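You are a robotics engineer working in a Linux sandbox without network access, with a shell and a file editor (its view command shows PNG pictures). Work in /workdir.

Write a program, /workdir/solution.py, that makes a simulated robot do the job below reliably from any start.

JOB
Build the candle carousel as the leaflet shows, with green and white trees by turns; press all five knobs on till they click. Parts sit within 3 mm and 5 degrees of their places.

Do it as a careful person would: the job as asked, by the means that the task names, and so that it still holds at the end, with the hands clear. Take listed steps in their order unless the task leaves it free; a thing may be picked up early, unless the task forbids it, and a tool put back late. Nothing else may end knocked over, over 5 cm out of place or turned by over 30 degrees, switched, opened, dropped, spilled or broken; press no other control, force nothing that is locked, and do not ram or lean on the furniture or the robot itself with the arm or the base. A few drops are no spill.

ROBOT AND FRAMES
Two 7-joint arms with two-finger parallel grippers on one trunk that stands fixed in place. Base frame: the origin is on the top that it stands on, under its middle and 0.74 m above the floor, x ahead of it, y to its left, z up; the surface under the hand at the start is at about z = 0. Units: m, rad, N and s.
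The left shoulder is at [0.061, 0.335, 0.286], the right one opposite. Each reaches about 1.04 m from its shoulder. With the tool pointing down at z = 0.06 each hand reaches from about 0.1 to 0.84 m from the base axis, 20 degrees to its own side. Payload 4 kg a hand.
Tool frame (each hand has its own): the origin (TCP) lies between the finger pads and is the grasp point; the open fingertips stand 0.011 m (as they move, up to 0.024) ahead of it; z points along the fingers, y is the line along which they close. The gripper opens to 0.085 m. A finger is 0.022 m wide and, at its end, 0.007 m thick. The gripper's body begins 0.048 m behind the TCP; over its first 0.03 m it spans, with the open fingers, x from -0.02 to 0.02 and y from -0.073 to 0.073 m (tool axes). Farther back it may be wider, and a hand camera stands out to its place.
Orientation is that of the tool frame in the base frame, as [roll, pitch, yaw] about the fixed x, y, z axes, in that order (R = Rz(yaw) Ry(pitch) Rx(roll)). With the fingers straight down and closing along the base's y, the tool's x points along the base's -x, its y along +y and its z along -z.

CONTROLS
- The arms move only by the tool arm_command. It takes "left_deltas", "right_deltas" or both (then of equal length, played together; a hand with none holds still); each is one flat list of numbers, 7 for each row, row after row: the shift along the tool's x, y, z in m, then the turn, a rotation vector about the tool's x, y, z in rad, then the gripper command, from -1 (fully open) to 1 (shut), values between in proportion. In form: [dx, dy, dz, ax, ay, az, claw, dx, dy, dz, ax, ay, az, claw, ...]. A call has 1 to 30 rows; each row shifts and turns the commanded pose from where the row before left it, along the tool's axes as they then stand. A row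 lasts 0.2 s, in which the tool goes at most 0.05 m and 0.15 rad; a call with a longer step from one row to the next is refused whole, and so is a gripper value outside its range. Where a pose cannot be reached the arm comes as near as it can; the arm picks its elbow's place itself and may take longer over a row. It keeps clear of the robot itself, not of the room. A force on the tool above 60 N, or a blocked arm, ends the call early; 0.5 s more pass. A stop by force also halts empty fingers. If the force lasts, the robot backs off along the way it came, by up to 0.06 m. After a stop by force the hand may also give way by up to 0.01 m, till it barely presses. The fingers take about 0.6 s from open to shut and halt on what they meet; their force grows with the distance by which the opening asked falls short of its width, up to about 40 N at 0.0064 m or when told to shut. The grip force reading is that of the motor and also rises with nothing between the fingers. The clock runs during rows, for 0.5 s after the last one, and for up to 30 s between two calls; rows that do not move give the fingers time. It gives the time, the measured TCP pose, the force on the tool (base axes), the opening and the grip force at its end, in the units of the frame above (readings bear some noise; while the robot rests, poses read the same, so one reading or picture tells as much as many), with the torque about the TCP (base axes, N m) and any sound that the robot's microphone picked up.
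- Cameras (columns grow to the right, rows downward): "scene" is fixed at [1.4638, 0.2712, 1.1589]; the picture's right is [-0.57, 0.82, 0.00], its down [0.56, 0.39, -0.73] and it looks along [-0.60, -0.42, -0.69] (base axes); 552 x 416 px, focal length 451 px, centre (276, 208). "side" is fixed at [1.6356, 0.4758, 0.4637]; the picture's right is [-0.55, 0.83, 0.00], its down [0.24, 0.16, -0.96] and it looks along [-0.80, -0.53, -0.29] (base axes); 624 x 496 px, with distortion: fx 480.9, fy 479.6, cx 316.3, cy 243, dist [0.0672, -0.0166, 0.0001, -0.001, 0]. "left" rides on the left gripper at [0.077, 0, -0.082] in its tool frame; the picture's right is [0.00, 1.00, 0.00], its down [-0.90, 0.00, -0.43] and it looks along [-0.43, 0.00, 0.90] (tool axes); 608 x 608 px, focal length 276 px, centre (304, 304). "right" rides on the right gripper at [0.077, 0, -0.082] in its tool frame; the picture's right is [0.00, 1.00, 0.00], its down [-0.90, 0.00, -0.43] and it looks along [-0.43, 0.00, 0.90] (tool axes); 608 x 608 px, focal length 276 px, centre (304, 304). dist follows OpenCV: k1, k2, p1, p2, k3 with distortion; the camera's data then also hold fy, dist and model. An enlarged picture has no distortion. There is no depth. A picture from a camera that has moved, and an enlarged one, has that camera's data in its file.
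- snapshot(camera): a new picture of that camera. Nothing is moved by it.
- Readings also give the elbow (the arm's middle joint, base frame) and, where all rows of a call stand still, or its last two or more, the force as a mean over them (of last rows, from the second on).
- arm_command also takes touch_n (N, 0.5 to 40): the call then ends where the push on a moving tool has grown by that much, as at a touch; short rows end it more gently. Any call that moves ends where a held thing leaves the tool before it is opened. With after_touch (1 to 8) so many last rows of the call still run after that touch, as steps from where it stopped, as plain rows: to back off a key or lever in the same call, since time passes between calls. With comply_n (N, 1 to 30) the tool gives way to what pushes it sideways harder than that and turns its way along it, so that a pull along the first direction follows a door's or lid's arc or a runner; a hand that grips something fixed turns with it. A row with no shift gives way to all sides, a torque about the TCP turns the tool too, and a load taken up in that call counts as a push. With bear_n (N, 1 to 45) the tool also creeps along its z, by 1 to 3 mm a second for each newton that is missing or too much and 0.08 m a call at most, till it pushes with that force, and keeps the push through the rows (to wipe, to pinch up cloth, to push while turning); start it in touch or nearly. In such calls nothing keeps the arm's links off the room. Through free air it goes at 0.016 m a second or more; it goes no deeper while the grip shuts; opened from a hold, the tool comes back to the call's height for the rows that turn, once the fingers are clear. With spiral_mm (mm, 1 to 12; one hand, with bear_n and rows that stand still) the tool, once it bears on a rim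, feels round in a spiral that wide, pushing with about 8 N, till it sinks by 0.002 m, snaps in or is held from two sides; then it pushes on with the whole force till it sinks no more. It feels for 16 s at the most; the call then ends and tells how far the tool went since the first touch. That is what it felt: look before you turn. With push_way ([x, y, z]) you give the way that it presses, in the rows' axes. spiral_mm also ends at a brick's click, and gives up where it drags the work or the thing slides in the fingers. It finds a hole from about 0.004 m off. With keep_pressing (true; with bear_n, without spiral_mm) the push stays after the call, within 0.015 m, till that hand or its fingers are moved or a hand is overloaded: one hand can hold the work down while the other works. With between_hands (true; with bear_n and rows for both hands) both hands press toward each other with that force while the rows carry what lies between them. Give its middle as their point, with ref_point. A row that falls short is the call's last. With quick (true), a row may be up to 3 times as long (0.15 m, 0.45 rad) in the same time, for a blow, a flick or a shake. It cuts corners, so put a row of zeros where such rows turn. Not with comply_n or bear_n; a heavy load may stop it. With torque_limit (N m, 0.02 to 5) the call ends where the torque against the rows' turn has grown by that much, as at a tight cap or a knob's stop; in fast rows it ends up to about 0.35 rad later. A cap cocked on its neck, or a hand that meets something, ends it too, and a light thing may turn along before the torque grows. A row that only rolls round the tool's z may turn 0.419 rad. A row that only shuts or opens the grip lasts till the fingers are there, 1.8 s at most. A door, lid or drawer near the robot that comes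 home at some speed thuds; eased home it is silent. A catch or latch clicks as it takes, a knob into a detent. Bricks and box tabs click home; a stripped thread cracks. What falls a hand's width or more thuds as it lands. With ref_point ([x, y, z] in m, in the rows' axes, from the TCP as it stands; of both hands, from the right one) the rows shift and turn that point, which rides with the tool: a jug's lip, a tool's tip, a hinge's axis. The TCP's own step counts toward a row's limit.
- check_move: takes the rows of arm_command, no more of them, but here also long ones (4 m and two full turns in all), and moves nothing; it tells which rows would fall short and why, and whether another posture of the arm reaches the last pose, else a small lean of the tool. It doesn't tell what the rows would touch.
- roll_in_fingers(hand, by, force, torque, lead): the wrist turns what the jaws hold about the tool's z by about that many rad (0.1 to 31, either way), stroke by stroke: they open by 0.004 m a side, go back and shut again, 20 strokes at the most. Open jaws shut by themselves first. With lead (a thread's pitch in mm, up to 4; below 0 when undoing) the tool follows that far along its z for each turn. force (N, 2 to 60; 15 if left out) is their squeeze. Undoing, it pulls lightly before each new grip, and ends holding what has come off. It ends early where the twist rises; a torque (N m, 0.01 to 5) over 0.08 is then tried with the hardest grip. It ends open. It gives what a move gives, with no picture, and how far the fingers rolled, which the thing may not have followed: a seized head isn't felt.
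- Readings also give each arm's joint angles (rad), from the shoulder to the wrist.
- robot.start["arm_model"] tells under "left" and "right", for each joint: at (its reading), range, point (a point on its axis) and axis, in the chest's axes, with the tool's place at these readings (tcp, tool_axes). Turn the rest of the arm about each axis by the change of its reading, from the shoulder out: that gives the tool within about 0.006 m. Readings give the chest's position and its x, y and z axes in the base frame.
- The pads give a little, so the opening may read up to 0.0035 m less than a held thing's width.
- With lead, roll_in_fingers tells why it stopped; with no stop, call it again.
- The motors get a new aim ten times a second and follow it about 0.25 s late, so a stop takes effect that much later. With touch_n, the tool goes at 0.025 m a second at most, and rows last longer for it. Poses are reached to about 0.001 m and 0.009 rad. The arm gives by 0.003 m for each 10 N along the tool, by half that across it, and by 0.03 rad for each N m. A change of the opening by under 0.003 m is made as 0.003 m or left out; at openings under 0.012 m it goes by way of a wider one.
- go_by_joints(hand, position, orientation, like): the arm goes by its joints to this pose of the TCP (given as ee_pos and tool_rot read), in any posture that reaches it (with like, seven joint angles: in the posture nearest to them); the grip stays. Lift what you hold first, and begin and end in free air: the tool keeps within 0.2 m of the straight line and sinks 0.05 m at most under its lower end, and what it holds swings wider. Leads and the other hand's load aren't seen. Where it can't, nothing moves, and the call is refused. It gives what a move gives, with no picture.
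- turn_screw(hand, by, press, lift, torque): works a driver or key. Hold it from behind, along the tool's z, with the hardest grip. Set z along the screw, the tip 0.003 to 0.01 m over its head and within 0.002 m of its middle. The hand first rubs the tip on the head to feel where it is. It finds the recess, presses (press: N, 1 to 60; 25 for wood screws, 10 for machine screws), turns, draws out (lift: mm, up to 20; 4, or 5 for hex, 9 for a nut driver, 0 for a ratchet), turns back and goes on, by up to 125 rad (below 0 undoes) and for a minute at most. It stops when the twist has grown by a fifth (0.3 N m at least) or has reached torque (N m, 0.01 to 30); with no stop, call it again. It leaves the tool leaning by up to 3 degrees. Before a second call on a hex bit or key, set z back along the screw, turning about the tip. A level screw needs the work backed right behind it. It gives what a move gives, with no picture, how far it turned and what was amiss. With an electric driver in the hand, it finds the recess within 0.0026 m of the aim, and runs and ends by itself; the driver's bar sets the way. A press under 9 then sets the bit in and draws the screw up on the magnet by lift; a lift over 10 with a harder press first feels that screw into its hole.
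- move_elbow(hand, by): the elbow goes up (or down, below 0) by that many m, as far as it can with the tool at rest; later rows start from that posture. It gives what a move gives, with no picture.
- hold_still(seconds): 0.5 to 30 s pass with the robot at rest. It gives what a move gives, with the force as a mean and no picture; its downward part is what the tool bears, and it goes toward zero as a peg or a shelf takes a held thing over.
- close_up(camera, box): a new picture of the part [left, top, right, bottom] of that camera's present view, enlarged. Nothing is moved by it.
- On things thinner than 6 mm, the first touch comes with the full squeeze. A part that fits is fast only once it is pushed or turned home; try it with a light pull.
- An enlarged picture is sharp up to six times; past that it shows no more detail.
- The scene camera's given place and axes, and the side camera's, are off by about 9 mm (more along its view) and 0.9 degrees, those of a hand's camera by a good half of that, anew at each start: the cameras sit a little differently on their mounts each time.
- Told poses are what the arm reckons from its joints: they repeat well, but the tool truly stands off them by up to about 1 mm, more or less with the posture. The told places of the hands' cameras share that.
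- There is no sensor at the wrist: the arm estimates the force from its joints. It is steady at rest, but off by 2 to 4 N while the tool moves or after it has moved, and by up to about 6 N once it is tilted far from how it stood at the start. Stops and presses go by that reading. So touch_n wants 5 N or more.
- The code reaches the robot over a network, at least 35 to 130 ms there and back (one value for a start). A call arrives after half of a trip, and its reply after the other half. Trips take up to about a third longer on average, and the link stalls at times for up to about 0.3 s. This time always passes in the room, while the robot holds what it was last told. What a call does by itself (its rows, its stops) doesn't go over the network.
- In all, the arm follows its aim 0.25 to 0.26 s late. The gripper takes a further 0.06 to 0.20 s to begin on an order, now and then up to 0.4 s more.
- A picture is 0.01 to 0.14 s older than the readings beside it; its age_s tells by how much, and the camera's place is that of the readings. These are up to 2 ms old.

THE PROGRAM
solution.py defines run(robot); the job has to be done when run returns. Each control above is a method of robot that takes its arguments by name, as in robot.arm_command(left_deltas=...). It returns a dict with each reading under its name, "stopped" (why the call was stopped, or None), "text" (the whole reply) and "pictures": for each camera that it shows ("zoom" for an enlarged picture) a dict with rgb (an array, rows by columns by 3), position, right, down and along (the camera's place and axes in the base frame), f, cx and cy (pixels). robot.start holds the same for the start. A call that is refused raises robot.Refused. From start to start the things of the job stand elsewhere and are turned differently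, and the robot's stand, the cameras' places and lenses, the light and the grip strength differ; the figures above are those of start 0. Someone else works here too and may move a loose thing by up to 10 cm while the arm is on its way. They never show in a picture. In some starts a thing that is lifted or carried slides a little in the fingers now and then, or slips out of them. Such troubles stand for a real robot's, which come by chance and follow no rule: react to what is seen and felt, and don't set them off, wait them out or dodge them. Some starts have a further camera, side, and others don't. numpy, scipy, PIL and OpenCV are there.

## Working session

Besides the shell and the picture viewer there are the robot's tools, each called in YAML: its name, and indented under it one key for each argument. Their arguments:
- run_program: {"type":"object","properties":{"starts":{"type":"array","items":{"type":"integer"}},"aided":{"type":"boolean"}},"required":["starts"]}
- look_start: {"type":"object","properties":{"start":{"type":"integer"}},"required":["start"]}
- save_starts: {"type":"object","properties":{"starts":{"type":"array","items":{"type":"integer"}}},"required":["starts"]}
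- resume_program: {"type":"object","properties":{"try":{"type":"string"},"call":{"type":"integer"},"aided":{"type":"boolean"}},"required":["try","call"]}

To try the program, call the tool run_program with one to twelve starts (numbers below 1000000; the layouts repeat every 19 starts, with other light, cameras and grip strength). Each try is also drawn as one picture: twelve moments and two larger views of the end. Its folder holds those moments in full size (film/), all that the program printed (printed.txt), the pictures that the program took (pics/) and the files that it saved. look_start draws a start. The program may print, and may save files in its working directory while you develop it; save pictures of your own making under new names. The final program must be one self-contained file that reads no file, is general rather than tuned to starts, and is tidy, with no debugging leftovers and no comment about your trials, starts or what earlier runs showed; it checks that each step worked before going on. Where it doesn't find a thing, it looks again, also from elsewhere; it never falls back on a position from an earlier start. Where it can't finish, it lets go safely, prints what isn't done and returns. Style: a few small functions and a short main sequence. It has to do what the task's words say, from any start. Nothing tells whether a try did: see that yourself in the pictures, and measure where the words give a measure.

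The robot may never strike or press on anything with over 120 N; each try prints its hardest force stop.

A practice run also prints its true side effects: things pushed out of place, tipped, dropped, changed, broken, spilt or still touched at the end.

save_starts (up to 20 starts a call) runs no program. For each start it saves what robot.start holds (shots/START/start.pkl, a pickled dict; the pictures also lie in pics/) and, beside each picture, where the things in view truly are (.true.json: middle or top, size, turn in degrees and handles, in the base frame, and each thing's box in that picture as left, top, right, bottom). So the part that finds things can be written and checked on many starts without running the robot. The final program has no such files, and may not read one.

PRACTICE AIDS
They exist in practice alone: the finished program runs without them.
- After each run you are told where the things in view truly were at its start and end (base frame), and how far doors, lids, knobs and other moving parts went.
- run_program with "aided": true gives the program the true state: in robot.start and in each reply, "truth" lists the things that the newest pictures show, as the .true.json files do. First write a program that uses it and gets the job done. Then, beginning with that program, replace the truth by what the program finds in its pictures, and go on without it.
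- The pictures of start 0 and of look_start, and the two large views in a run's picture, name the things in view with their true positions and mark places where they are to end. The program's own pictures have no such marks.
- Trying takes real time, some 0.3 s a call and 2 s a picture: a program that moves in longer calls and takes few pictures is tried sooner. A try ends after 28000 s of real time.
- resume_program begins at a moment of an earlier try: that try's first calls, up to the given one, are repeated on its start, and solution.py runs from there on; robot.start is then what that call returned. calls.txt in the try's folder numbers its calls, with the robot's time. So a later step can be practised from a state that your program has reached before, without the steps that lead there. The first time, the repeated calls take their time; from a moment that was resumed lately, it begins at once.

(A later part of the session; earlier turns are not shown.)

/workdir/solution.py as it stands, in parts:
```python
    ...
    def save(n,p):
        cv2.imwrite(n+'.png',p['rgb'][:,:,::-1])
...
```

run_program:
  starts: [0]
  aided: true

```text
start 0: the program ran to its end; ended at 2 s after 8 calls; force stops 0; side effects: none; picture: runs/002_start0/film.png
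truly, at the start (base frame, m): carousel base middle [0.624, -0.03, 0.017], turned 93.0 degrees; carousel turntable middle [0.545, 0.173, 0.084], turned 0.0 degrees; wooden tree middle [0.607, -0.405, 0.033], turned 0.0 degrees; carousel pillar middle [0.54, -0.405, 0.063], turned 0.0 degrees; carousel candle middle [0.74, -0.405, 0.015], turned 0.0 degrees; wooden tree middle [0.577, -0.275, 0.033], turned -51.0 degrees; carousel pillar middle [0.54, -0.338, 0.063], turned 0.0 degrees; carousel candle middle [0.74, -0.338, 0.015], turned 0.0 degrees; wooden tree middle [0.595, -0.341, 0.033], turned 171.0 degrees; carousel pillar middle [0.54, -0.272, 0.063], turned 0.0 degrees; carousel candle middle [0.74, -0.272, 0.015], turned 0.0 degrees; wooden tree middle [0.636, -0.246, 0.033], turned -103.0 degrees; carousel pillar middle [0.54, -0.205, 0.063], turned 0.0 degrees; carousel candle middle [0.74, -0.205, 0.015], turned 0.0 degrees; carousel roof middle [0.554, 0.327, 0.016], turned 90.0 degrees; carousel fan middle [0.69, 0.21, 0.018], turned 0.0 degrees
truly, at the end (base frame, m): carousel base middle [0.624, -0.03, 0.017], turned 93.0 degrees; carousel turntable middle [0.545, 0.173, 0.084], turned 0.0 degrees; wooden tree middle [0.607, -0.405, 0.033], turned 0.0 degrees; carousel pillar middle [0.54, -0.405, 0.063], turned 0.0 degrees; carousel candle middle [0.74, -0.405, 0.015], turned 0.0 degrees; wooden tree middle [0.577, -0.275, 0.033], turned -51.0 degrees; carousel pillar middle [0.54, -0.338, 0.063], turned 0.0 degrees; carousel candle middle [0.74, -0.338, 0.015], turned 0.0 degrees; wooden tree middle [0.595, -0.341, 0.033], turned 171.0 degrees; carousel pillar middle [0.54, -0.272, 0.063], turned 0.0 degrees; carousel candle middle [0.74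, -0.272, 0.015], turned 0.0 degrees; wooden tree middle [0.636, -0.246, 0.033], turned -103.0 degrees; carousel pillar middle [0.54, -0.205, 0.063], turned 0.0 degrees; carousel candle middle [0.74, -0.205, 0.015], turned 0.0 degrees; carousel roof middle [0.554, 0.327, 0.016], turned 90.0 degrees; carousel fan middle [0.69, 0.21, 0.018], turned 0.0 degrees
es: [[1.0, 0.0, 0.0], [0.0, 1.0, 0.0], [0.0, 0.0, 1.0]] dict_keys([])
dict_keys(['stopped', 'text', 'taken', 'truth', 'pictures']) taken dict_keys(['left'])
[{'name': 'carousel base', 'centre': [0.624, -0.03, 0.017], 'size': [0.204, 0.204, 0.034], 'yaw': 93.0, 'tilt': 0, 'foot_top_z': [0.0, 0.034]}, {'name': 'carousel turntable', 'centre': [0.545, 0.173, 0.084], 'size': [0.1, 0.098, 0.156], 'yaw': 0.0, 'tilt': 0, 'foot_top_z': [0.006, 0.162]}, {'name': 'wooden tree', 'centre': [0.607, -0.405, 0.033], 'size': [0.024, 0.024, 0.053], 'yaw': 0.0, 'tilt': 0, 'foot_top_z': [0.006, 0.059]}, {'name': 'carousel pillar', 'centre': [0.54, -0.405, 0.063], 'size': [0.015, 0.015, 0.111], 'yaw': 0.0, 'tilt': 0, 'foot_top_z': [0.007, 0.118]}, {'name': 'carousel candle', 'centre': [0.74, -0.405, 0.015], 'size': [0.038, 0.038, 0.017], 'yaw': 0.0, 'tilt': 0, 'foot_top_z': [0.006, 0.023]}, {'name': 'wooden tree', 'centre': [0.577, -0.275, 0.033], 'size': [0.024, 0.024, 0.053], 'yaw': -51.0, 'tilt': 0, 'foot_top_z': [0.006, 0.059]}, {'name': 'carousel pillar', 'centre': [0.54, -0.338, 0.063], 'size': [0.015, 0.015, 0.111], 'yaw': 0.0, 'tilt': 0, 'foot_top_z': [0.007, 0.118]}, {'name': 'carousel candle', 'centre': [0.74, -0.338, 0.015], 'size': [0.038, 0.038, 0.017], 'yaw': 0.0, 'tilt': 0, 'foot_top_z': [0.006, 0.023]}, {'name': 'wooden tree', 'centre': [0.595, -0.341, 0.033], 'size': [0.024, 0.024, 0.053], 'yaw': 171.0, 'tilt': 0, 'foot_top_z':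 [0.006, 0.059]}, {'name': 'carousel pillar', 'centre': [0.54, -0.272, 0.063], 'size': [0.015, 0.015, 0.111], 'yaw': 0.0, 'tilt': 0, 'foot_top_z': [0.007, 0.118]}, {'name': 'carousel candle', 'centre': [0.74, -0.272, 0.015], 'size': [0.038, 0.038, 0.017], 'yaw': 0.0, 'tilt': 0, 'foot_top_z': [0.006, 0.023]}, {'name': 'wooden tree', 'centre': [0.636, -0.246, 0.033], 'size': [0.024, 0.024, 0.053], 'yaw': -103.0, 'tilt': 0, 'foot_top_z': [0.006, 0.059]}, {'name': 'carousel pillar', 'centre': [0.54, -0.205, 0.063], 'size': [0.015, 0.015, 0.111], 'yaw': 0.0, 'tilt': 0, 'foot_top_z': [0.007, 0.118]}, {'name': 'carousel candle', 'centre': [0.74, -0.205, 0.015], 'size': [0.038, 0.038, 0.017], 'yaw': 0.0, 'tilt': 0, 'foot_top_z': [0.006, 0.023]}, {'name': 'carousel roof', 'centre': [0.554, 0.327, 0.016], 'size': [0.114, 0.114, 0.02], 'yaw': 90.0, 'tilt': 0, 'foot_top_z': [0.006, 0.026]}, {'name': 'carousel fan', 'centre': [0.69, 0.21, 0.018], 'size': [0.147, 0.147, 0.024], 'yaw': 0.0, 'tilt': 0, 'foot_top_z': [0.006, 0.03]}]
['Refused', 'start']
```

```bash
cd /workdir; ls -R runs; cat runs/002_start0/calls.txt; cut -c1-300 runs/002_start0/printed.txt | grep -v -e '^left' -e '^right' -e chest
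```

```text
runs:
002_start0

runs/002_start0:
a_left.png
a_left2.png
a_right.png
a_right2.png
a_scene.png
a_side.png
calls.txt
film
film.png
pics
printed.txt
solution.py

runs/002_start0/film:
00_0s.png
01_0s.png
02_0s.png
03_0s.png
04_0s.png
05_0s.png
06_2s.png
07_2s.png
08_2s.png
09_2s.png
10_2s.png
11_2s.png

runs/002_start0/pics:
000_left.json
000_left.png
000_right.json
000_right.png
000_scene.json
000_scene.png
000_side.json
000_side.png
001_zoom.json
001_zoom.png
002_zoom.json
002_zoom.png
003_zoom.json
003_zoom.png
004_zoom.json
004_zoom.png
005_zoom.json
005_zoom.png
006_zoom.json
006_zoom.png
008_left.json
008_left.png
1 0.1 s close_up
2 0.3 s close_up
3 0.5 s close_up
4 0.7 s close_up
5 0.8 s close_up
6 1.0 s close_up
7 2.2 s arm_command
8 2.3 s snapshot
dict_keys(['stopped', 'text', '3.82 times; it has an f, cx and cy of its own', 'truth', 'pictures']) 3.82 times; it has an f, cx and cy of its own
{'position': array([1.6356, 0.4758, 0.4637]), 'right': array([-0.5536,  0.8328,  0.    ]), 'down': array([ 0.24  ,  0.1595, -0.9576]), 'along': array([-0.7975, -0.5301, -0.2882]), 'f': 1835.8, 'cx': -5.6, 'cy': 354.9, 'age_s': 0.071} (497, 624, 3)
{'position': array([ 0.3713, -0.3069,  0.3885]), 'right': array([0.0022, 1.    , 0.0012]), 'down': array([ 0.9018, -0.0025,  0.4321]), 'along': array([ 4.321e-01,  1.000e-04, -9.018e-01]), 'f': 496.2, 'cx': 61.2, 'cy': 546.8, 'age_s': 0.019} (608, 608, 3)
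dict_keys(['stopped', 'text', 't', 'left_ee_pos', 'left_tool_rot', 'left_force', 'left_wrist_torque', 'left_gripper_width', 'left_gripper_force', 'left_joint angles', 'left_elbow', 'right_ee_pos', 'right_tool_rot', 'right_force', 'right_wrist_torque', 'right_gripper_width', 'right_gripper_force', 'r
dict_keys(['stopped', 'text', 'taken', 'truth', 'pictures']) taken dict_keys(['left'])
[{'name': 'carousel base', 'centre': [0.624, -0.03, 0.017], 'size': [0.204, 0.204, 0.034], 'yaw': 93.0, 'tilt': 0, 'foot_top_z': [0.0, 0.034]}, {'name': 'carousel turntable', 'centre': [0.545, 0.173, 0.084], 'size': [0.1, 0.098, 0.156], 'yaw': 0.0, 'tilt': 0, 'foot_top_z': [0.006, 0.162]}, {'name': 
['Refused', 'start']
```

View /workdir/runs/002_start0/a_side.png

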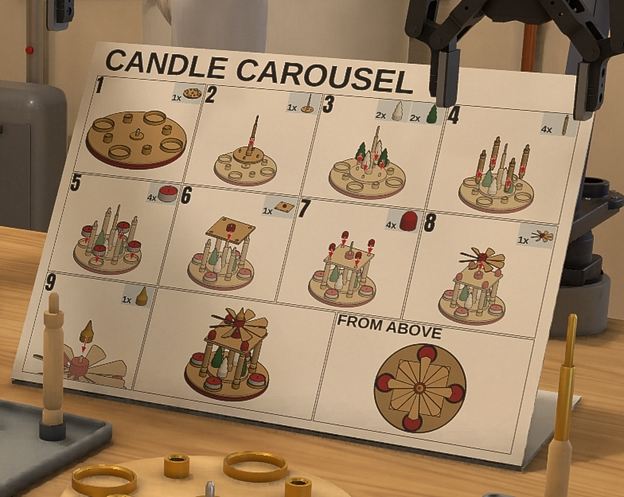

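```bash
cd /workdir; cat > mont.py <<'E'
import sys
from PIL import Image
def mont(fs,out,cols=2,scale=1.0):
    ims=[Image.open(f).convert('RGB') if isinstance(f,str) else Image.fromarray(f) for f in fs]
    if scale!=1: ims=[i.resize((int(i.width*scale),int(i.height*scale)),Image.LANCZOS) for i in ims]
    w=max(i.width for i in ims);h=max(i.height for i in ims)
    W=Image.new('RGB',(w*min(cols,len(ims)),h*((len(ims)+cols-1)//cols)))
    for k,i in enumerate(ims): W.paste(i,((k%cols)*w,(k//cols)*h))
    W.save(out)
if __name__=='__main__':
    mont(sys.argv[3:],'/workdir/pics/m.png',int(sys.argv[1]),float(sys.argv[2]))
E
cd runs/002_start0; python3 ../../mont.py 2 1 a_right.png a_left.png a_right2.png a_left2.png
```

```text
(no output)
```

View /workdir/pics/m.png

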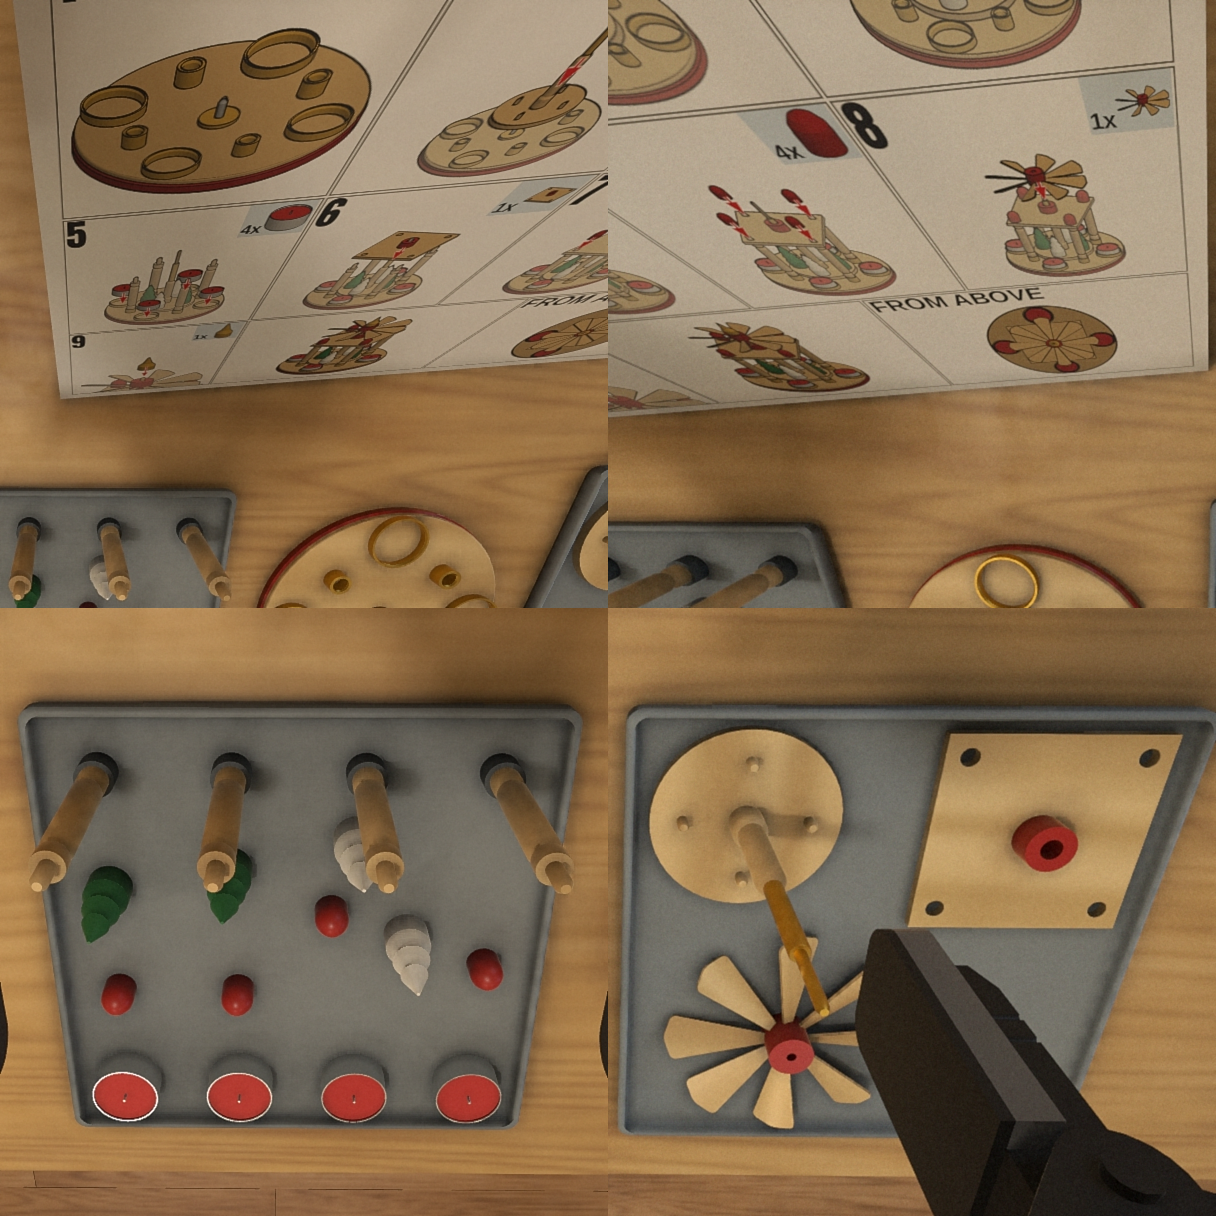

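```bash
cd /workdir; mkdir -p dev; cat > dev/lib0.py <<'E'
import numpy as np, cv2, pickle, time
from scipy.spatial.transform import Rotation as Rot
def down(yaw=0.0, pitch=0.0):
    return Rot.from_euler('z',yaw).as_matrix()@Rot.from_euler('y',pitch).as_matrix()@np.diag([-1.,1,-1])
class Arm:
    def __init__(s,robot,name):
        s.robot=robot;s.name=name;s.claw=-1.;s.read(robot.start)
    def read(s,r):
        s.r=r;n=s.name
        s.p=np.array(r[n+'_ee_pos']);s.R=Rot.from_euler('xyz',r[n+'_tool_rot']).as_matrix()
        s.f=np.array(r[n+'_force']);s.w=r[n+'_gripper_width'];s.q=r[n+'_joint angles']
    def rows(s,p,R,step=0.04,turn=0.14):
        rv=Rot.from_matrix(s.R.T@R).as_rotvec();d=np.asarray(p)-s.p
        n=int(max(1,np.ceil(np.linalg.norm(d)/step),np.ceil(np.linalg.norm(rv)/turn)))
        out=[];Rc=s.R
        for i in range(n):
            out.append([*(Rc.T@d/n),*(rv/n),s.claw]);Rc=Rc@Rot.from_rotvec(rv/n).as_matrix()
        return out
    def send(s,rows,**k):
        r=s.robot.arm_command(**{s.name+'_deltas':[float(v) for x in rows for v in x]},**k);s.read(r);return r
    def go(s,p,R=None,step=0.04,**k):
        R=s.R if R is None else R
        rows=s.rows(p,R,step)
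        while len(rows)>30:
            s.send(rows[:30],**k);rows=s.rows(p,R,step)
        r=s.send(rows,**k)
        print(s.name,'go',np.round(p,4),'err mm',np.round((s.p-p)*1e3,1),'rot',np.round(Rot.from_matrix(s.R.T@R).as_rotvec()*1e3,1),'f',s.f,r['stopped'],r['t'],np.round(s.q,2))
        return r
    def grip(s,w):
        s.claw=float(np.clip(1-2*w/0.085,-1,1));r=s.send([[0]*6+[s.claw]]);print('grip',w,s.w,r[s.name+'_gripper_force']);return r
    def snap(s,tag=None):
        pic=s.robot.snapshot(camera=s.name)['pictures'][s.name]
        if tag: keep(tag,pic,s)
        return pic
    def zoom(s,P,r,tag=None,pic=None):
        c=s.p+s.R@np.array([0.077,0,-0.082])
        ax=s.R@np.array([[0,1,0],[-0.9018,0,-0.4321],[-0.4321,0,0.9018]]).T
        v=ax.T@(np.asarray(P)-c);u=304+275.8*v[:2]/v[2];h=max(51,275.8*r/v[2])
        u=np.clip(u,h,608-h)
        z=s.robot.close_up(camera=s.name,box=[int(u[0]-h),int(u[1]-h),int(u[0]+h),int(u[1]+h)])['pictures']['zoom']
        if tag: keep(tag,z,s)
        return z
def keep(tag,pic,arm=None):
    cv2.imwrite(tag+'.png',pic['rgb'][:,:,::-1])
    d={k:v for k,v in pic.items() if k!='rgb'}
    if arm: d['p']=arm.p;d['R']=arm.R;d['w']=arm.w
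    pickle.dump(d,open(tag+'.pkl','wb'))
def lookfrom(arm,target,dist,R):
    along=R@np.array([-0.4321,0,0.9018])
    return np.asarray(target)-along*dist-R@np.array([0.077,0,-0.082])
E
cat > dev/e1.py <<'E'
def run(robot):
    L,R=Arm(robot,'left'),Arm(robot,'right')
    L.go([0.5,0.3,0.3],down())
    # leaflet
    R.go([0.6,-0.1,0.32],down())
    for y in (np.pi/2,-np.pi/2,np.pi*0.99,-np.pi*0.99):
        rows=[0,0,0,0,0,y,-1]
        print(y,robot.check_move(right_deltas=rows)['text'])
        print(y,robot.check_move(left_deltas=rows)['text'])
    R.go([0.6,-0.06,0.12],down())
    R.snap('b0');R.zoom([0.624,-0.03,0.02],0.11,'b1');R.zoom([0.624,-0.03,0.02],0.02,'b2')
    R.go([0.6,-0.06,0.3],down())
    R.go([0.6,-0.3,0.3],down())
    R.go([0.62,-0.3,0.16],down())
    R.snap('t0')
    R.go([0.62,-0.3,0.3],down())
    L.go([0.6,0.25,0.2],down());L.snap('l0')
    L.go([0.6,0.25,0.3],down())
    R.go([0.6,-0.1,0.3],down())
    R.go([0.6,-0.05,0.3],down(0,0.9))
    R.snap('leaf0')
    for i,b in enumerate([[150,100,450,400],[150,100,300,250],[300,100,450,250],[150,250,300,400],[300,250,450,400]]):
        keep('leaf%d'%(i+1),robot.close_up(camera='right',box=b)['pictures']['zoom'])
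E
cat dev/lib0.py dev/e1.py > solution.py
```

```text
(no output)
```

run_program:
  starts: [0]

```text
start 0: the program ran to its end; ended at 25 s after 30 calls; force stops 0; side effects: none; picture: runs/003_start0/film.png
truly, at the start (base frame, m): carousel base middle [0.624, -0.03, 0.017], turned 93.0 degrees; carousel turntable middle [0.545, 0.173, 0.084], turned 0.0 degrees; wooden tree middle [0.607, -0.405, 0.033], turned 0.0 degrees; carousel pillar middle [0.54, -0.405, 0.063], turned 0.0 degrees; carousel candle middle [0.74, -0.405, 0.015], turned 0.0 degrees; wooden tree middle [0.577, -0.275, 0.033], turned -51.0 degrees; carousel pillar middle [0.54, -0.338, 0.063], turned 0.0 degrees; carousel candle middle [0.74, -0.338, 0.015], turned 0.0 degrees; wooden tree middle [0.595, -0.341, 0.033], turned 171.0 degrees; carousel pillar middle [0.54, -0.272, 0.063], turned 0.0 degrees; carousel candle middle [0.74, -0.272, 0.015], turned 0.0 degrees; wooden tree middle [0.636, -0.246, 0.033], turned -103.0 degrees; carousel pillar middle [0.54, -0.205, 0.063], turned 0.0 degrees; carousel candle middle [0.74, -0.205, 0.015], turned 0.0 degrees; carousel roof middle [0.554, 0.327, 0.016], turned 90.0 degrees; carousel fan middle [0.69, 0.21, 0.018], turned 0.0 degrees
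truly, at the end (base frame, m): carousel base middle [0.624, -0.03, 0.017], turned 93.0 degrees; carousel turntable middle [0.545, 0.173, 0.084], turned 0.0 degrees; wooden tree middle [0.607, -0.405, 0.033], turned 0.0 degrees; carousel pillar middle [0.54, -0.405, 0.063], turned 0.0 degrees; carousel candle middle [0.74, -0.405, 0.015], turned 0.0 degrees; wooden tree middle [0.577, -0.275, 0.033], turned -51.0 degrees; carousel pillar middle [0.54, -0.338, 0.063], turned 0.0 degrees; carousel candle middle [0.74, -0.338, 0.015], turned 0.0 degrees; wooden tree middle [0.595, -0.341, 0.033], turned 171.0 degrees; carousel pillar middle [0.54, -0.272, 0.063], turned 0.0 degrees; carousel candle middle [0.74, -0.272, 0.015], turned 0.0 degrees; wooden tree middle [0.636, -0.246, 0.033], turned -103.0 degrees; carousel pillar middle [0.54, -0.205, 0.063], turned 0.0 degrees; carousel candle middle [0.74, -0.205, 0.015], turned 0.0 degrees; carousel roof middle [0.554, 0.327, 0.016], turned 90.0 degrees; carousel fan middle [0.69, 0.21, 0.018], turned 0.0 degrees
 [-0.1 -1.2 -0.3] rot [ 0.6  0.  -1.6] f [-0.8  0.7 -0.2] None 2.6 [-0.22  0.36 -0.42  1.47  0.15  1.34  2.94]
right go [ 0.6  -0.1   0.32] err mm [ 0.   0.5 -0.1] rot [-1.6 -2.   0.6] f [ 1.2 -0.7  1.5] None 4.8 [ 0.07  0.9  -1.16  0.76  0.83  1.81  2.37]
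1.5707963267948966 every row is in reach
1.5707963267948966 left hand would fall short: row 1 (row 1: joint 6, 7 at its end (1 is at the shoulder); short by 0.001 m and 0.559 rad; another posture of the arm reaches the last pose)
-1.5707963267948966 right hand would fall short: row 1 (row 1: joint 6, 7 at its end (1 is at the shoulder); short by 0.002 m and 0.716 rad; another posture of the arm reaches the last pose)
-1.5707963267948966 every row is in reach
3.1101767270538954 every row is in reach
3.1101767270538954 left hand would fall short: row 1 (row 1: joint 6, 7 at its end (1 is at the shoulder); short by 0.002 m and 2.077 rad; another posture of the arm reaches the last pose)
-3.1101767270538954 right hand would fall short: row 1 (row 1: joint 6, 7 at its end (1 is at the shoulder); short by 0.002 m and 2.251 rad; another posture of the arm reaches the last pose)
-3.1101767270538954 every row is in reach
right go [ 0.6  -0.06  0.12] err mm [ 0.4 -0.3  0.1] rot [-1.6  0.   0.6] f [ 0.7 -0.1  0.7] None 7.8 [ 0.04  1.11 -1.1   1.12  0.94  1.4   2.15]
right go [ 0.6  -0.06  0.3 ] err mm [-1.3 -0.3  0.7] rot [5.6 3.  0.6] f [ 0.9 -0.7 -1.2] None 10.0 [ 0.14  0.94 -1.15  0.74  0.86  1.78  2.31]
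right go [ 0.6 -0.3  0.3] err mm [ 0.3 -2.   0.8] rot [ 6.6  5.  -0.6] f [ 0.7 -1.3  1.9] None 11.9 [-0.45  0.85 -1.28  1.07  0.81  1.69  2.58]
right go [ 0.62 -0.3   0.16] err mm [-1.2 -0.2 -1.3] rot [-10.6  -5.   -1.6] f [ 1.1 -0.5  0.9] None 13.3 [-0.45  1.03 -1.2   1.27  0.94  1.44  2.47]
right go [ 0.62 -0.3   0.3 ] err mm [ 0.2 -0.3 -0.3] rot [1.6 2.  0.4] f [ 1.2 -0.1  1.3] None 15.7 [-0.39  0.89 -1.26  0.97  0.85  1.73  2.61]
left go [0.6  0.25 0.2 ] err mm [0.1 2.3 0.6] rot [ 0.6  2.  -0.6] f [1.2 0.9 1.3] None 17.8 [-0.07  0.68 -0.38  1.29  0.25  1.22  2.82]
left go [0.6  0.25 0.3 ] err mm [ 0.4 -1.  -1.1] rot [ 0.6  0.  -1.6] f [ 0.1 -0.1 -0.6] None 19.9 [-0.04  0.62 -0.38  1.06  0.22  1.5   2.85]
right go [ 0.6 -0.1  0.3] err mm [ 0.2 -0.5  0.8] rot [ 0.4 -0.   0.4] f [ 0.8 -0.2  0. ] None 22.6 [ 0.04  0.92 -1.18  0.83  0.84  1.76  2.34]
right go [ 0.6  -0.05  0.3 ] err mm [  0.3 -39.2   0.3] rot [ 4.30e+00  6.94e+02 -1.00e-01] f [ 1.8 -0.7  1.2] None 23.9 [ 0.25  1.04 -0.93  0.35  0.69  2.05  2.55]
```

```bash
cd /workdir/runs/003_start0; python3 ../../mont.py 3 1 b0.png b1.png b2.png t0.png l0.png leaf0.png
```

```text
(no output)
```

View /workdir/pics/m.png

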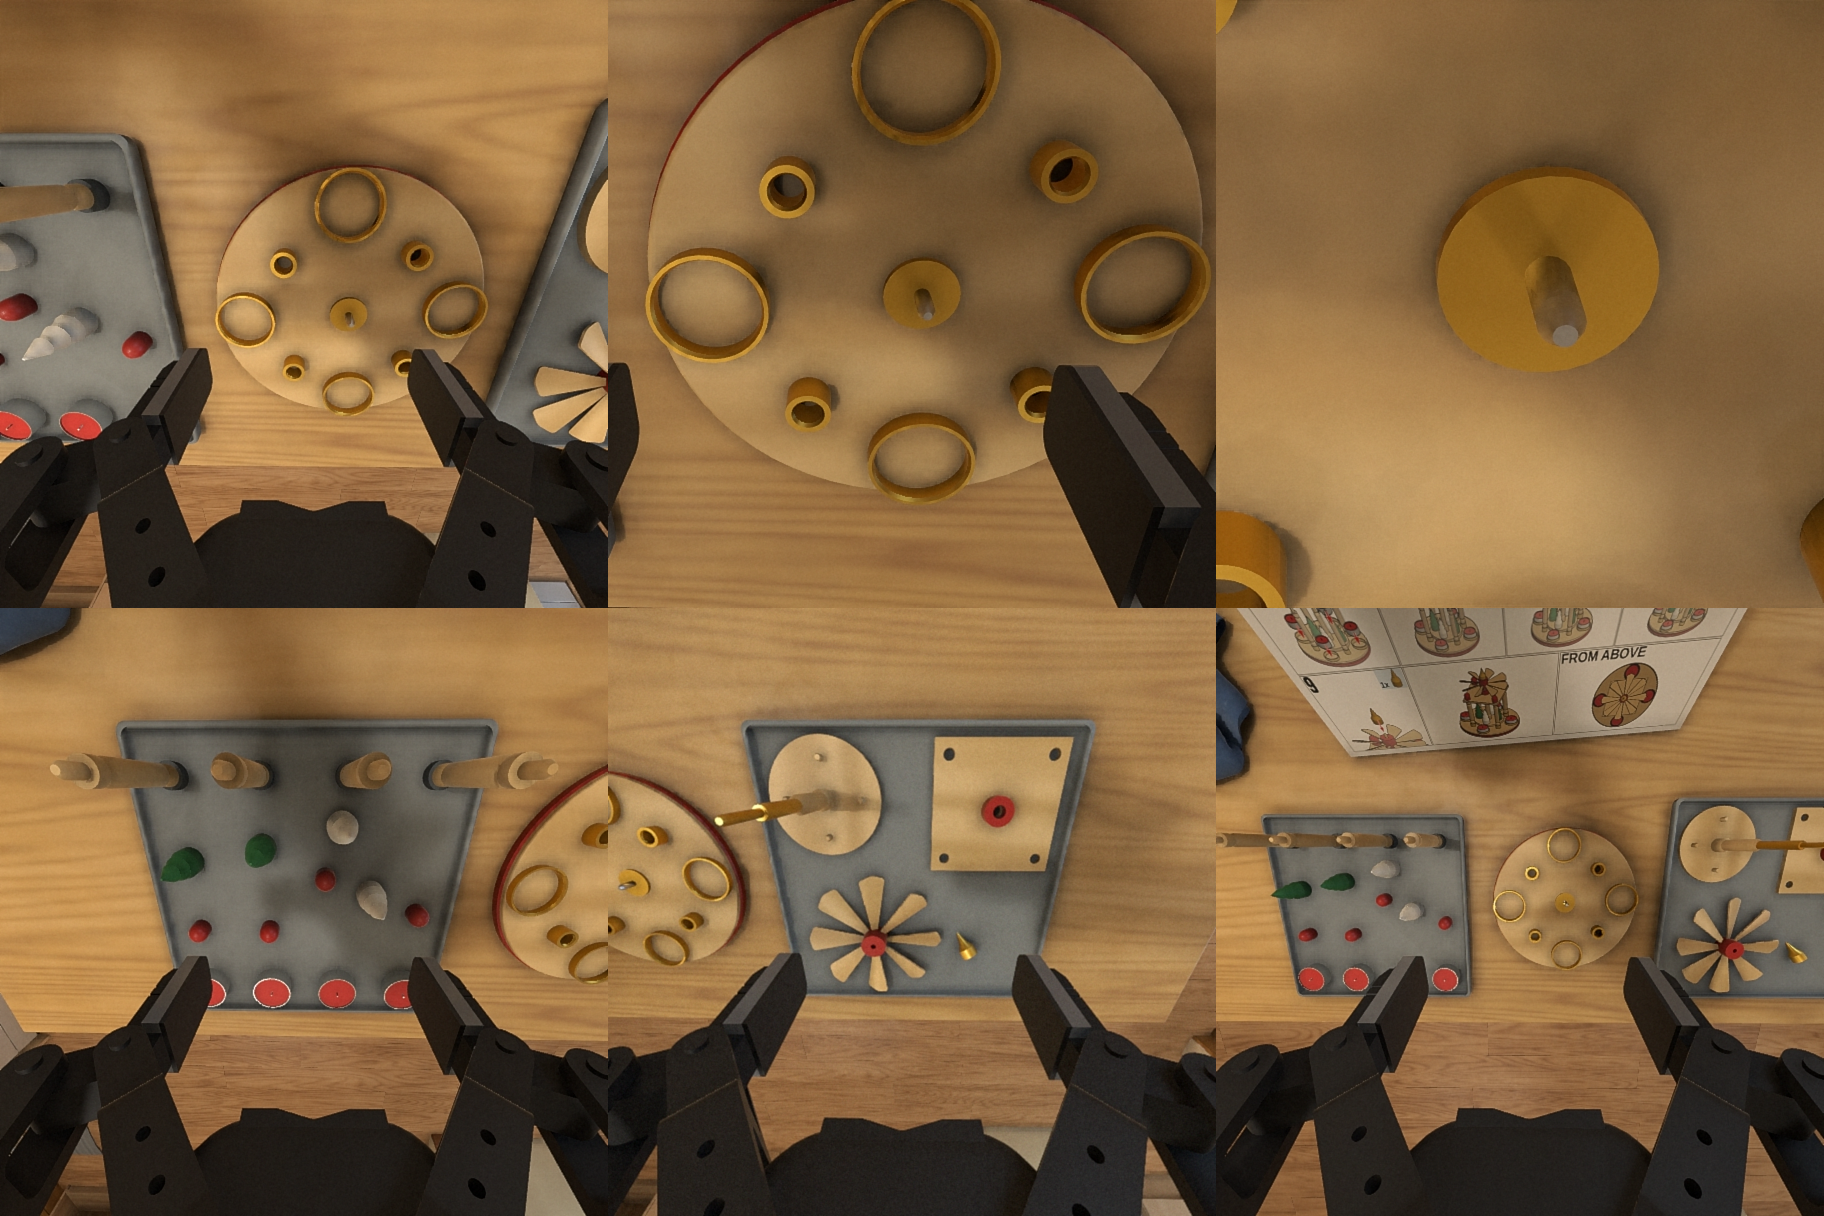

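```bash
cd /workdir; cat > dev/e2.py <<'E'
def run(robot):
    L,R=Arm(robot,'left'),Arm(robot,'right')
    T=robot.start['truth']
    fan=[t for t in T if 'fan' in t['name']][0]['centre']
    P=np.mean([t['centre'] for t in T if 'pillar' in t['name']],0)
    print(set(t['name'] for t in T))
    L.go([L.p[0],L.p[1],max(0.3,L.p[2])],down())
    R.go([R.p[0],R.p[1],max(0.3,R.p[2])],down())
    L.go([fan[0]-0.04,fan[1]+0.06,0.3],down())
    L.go([fan[0]-0.04,fan[1]+0.06,0.21],down());L.snap('l0')
    r=robot.snapshot(camera='left');print('TL',[(t['name'],t['centre'],t['size'],t['tilt'],t['yaw']) for t in r['truth']])
    R.go([P[0]+0.1,P[1],0.3],down())
    R.go([P[0]+0.1,P[1],0.19],down());R.snap('r0')
    r=robot.snapshot(camera='right');print('TR',[(t['name'],t['centre'],t['size'],t['tilt'],t['yaw']) for t in r['truth']])
E
cat dev/lib0.py dev/e2.py > solution.py
```

```text
(no output)
```

```bash
cd /workdir; python3 - <<'E'
import pickle,json,numpy as np,cv2,glob
from mont import mont
ims=[]
for i in range(19):
    s=pickle.load(open(f'shots/{i}/start.pkl','rb'))
    T=json.load(open(f'shots/{i}/pics/000_side.true.json'))['things']
    p=s['pictures']['side']
    def pr(P):
        v=np.array([p['right'],p['down'],p['along']])@(np.array(P)-p['position']);return p['f']*v[:2]/v[2]+[p['cx'],p['cy']],v[2]
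    fan=[t for t in T if 'fan' in t['name']]
    if not fan: print(i,'nofan');continue
    u,d=pr(np.array(fan[0]['centre'])+[-0.03,0.07,0]);h=0.17*p['f']/d
    M=np.array([[h/190,0,u[0]-h],[0,h/190,u[1]-h*0.6]])
    im=cv2.warpAffine(p['rgb'],M,(380,230),flags=cv2.INTER_CUBIC|cv2.WARP_INVERSE_MAP);cv2.putText(im,str(i),(5,20),0,0.7,(255,255,0),2);ims.append(im)
mont(ims,'pics/m.png',4)
E
```

```text
(no output)
```

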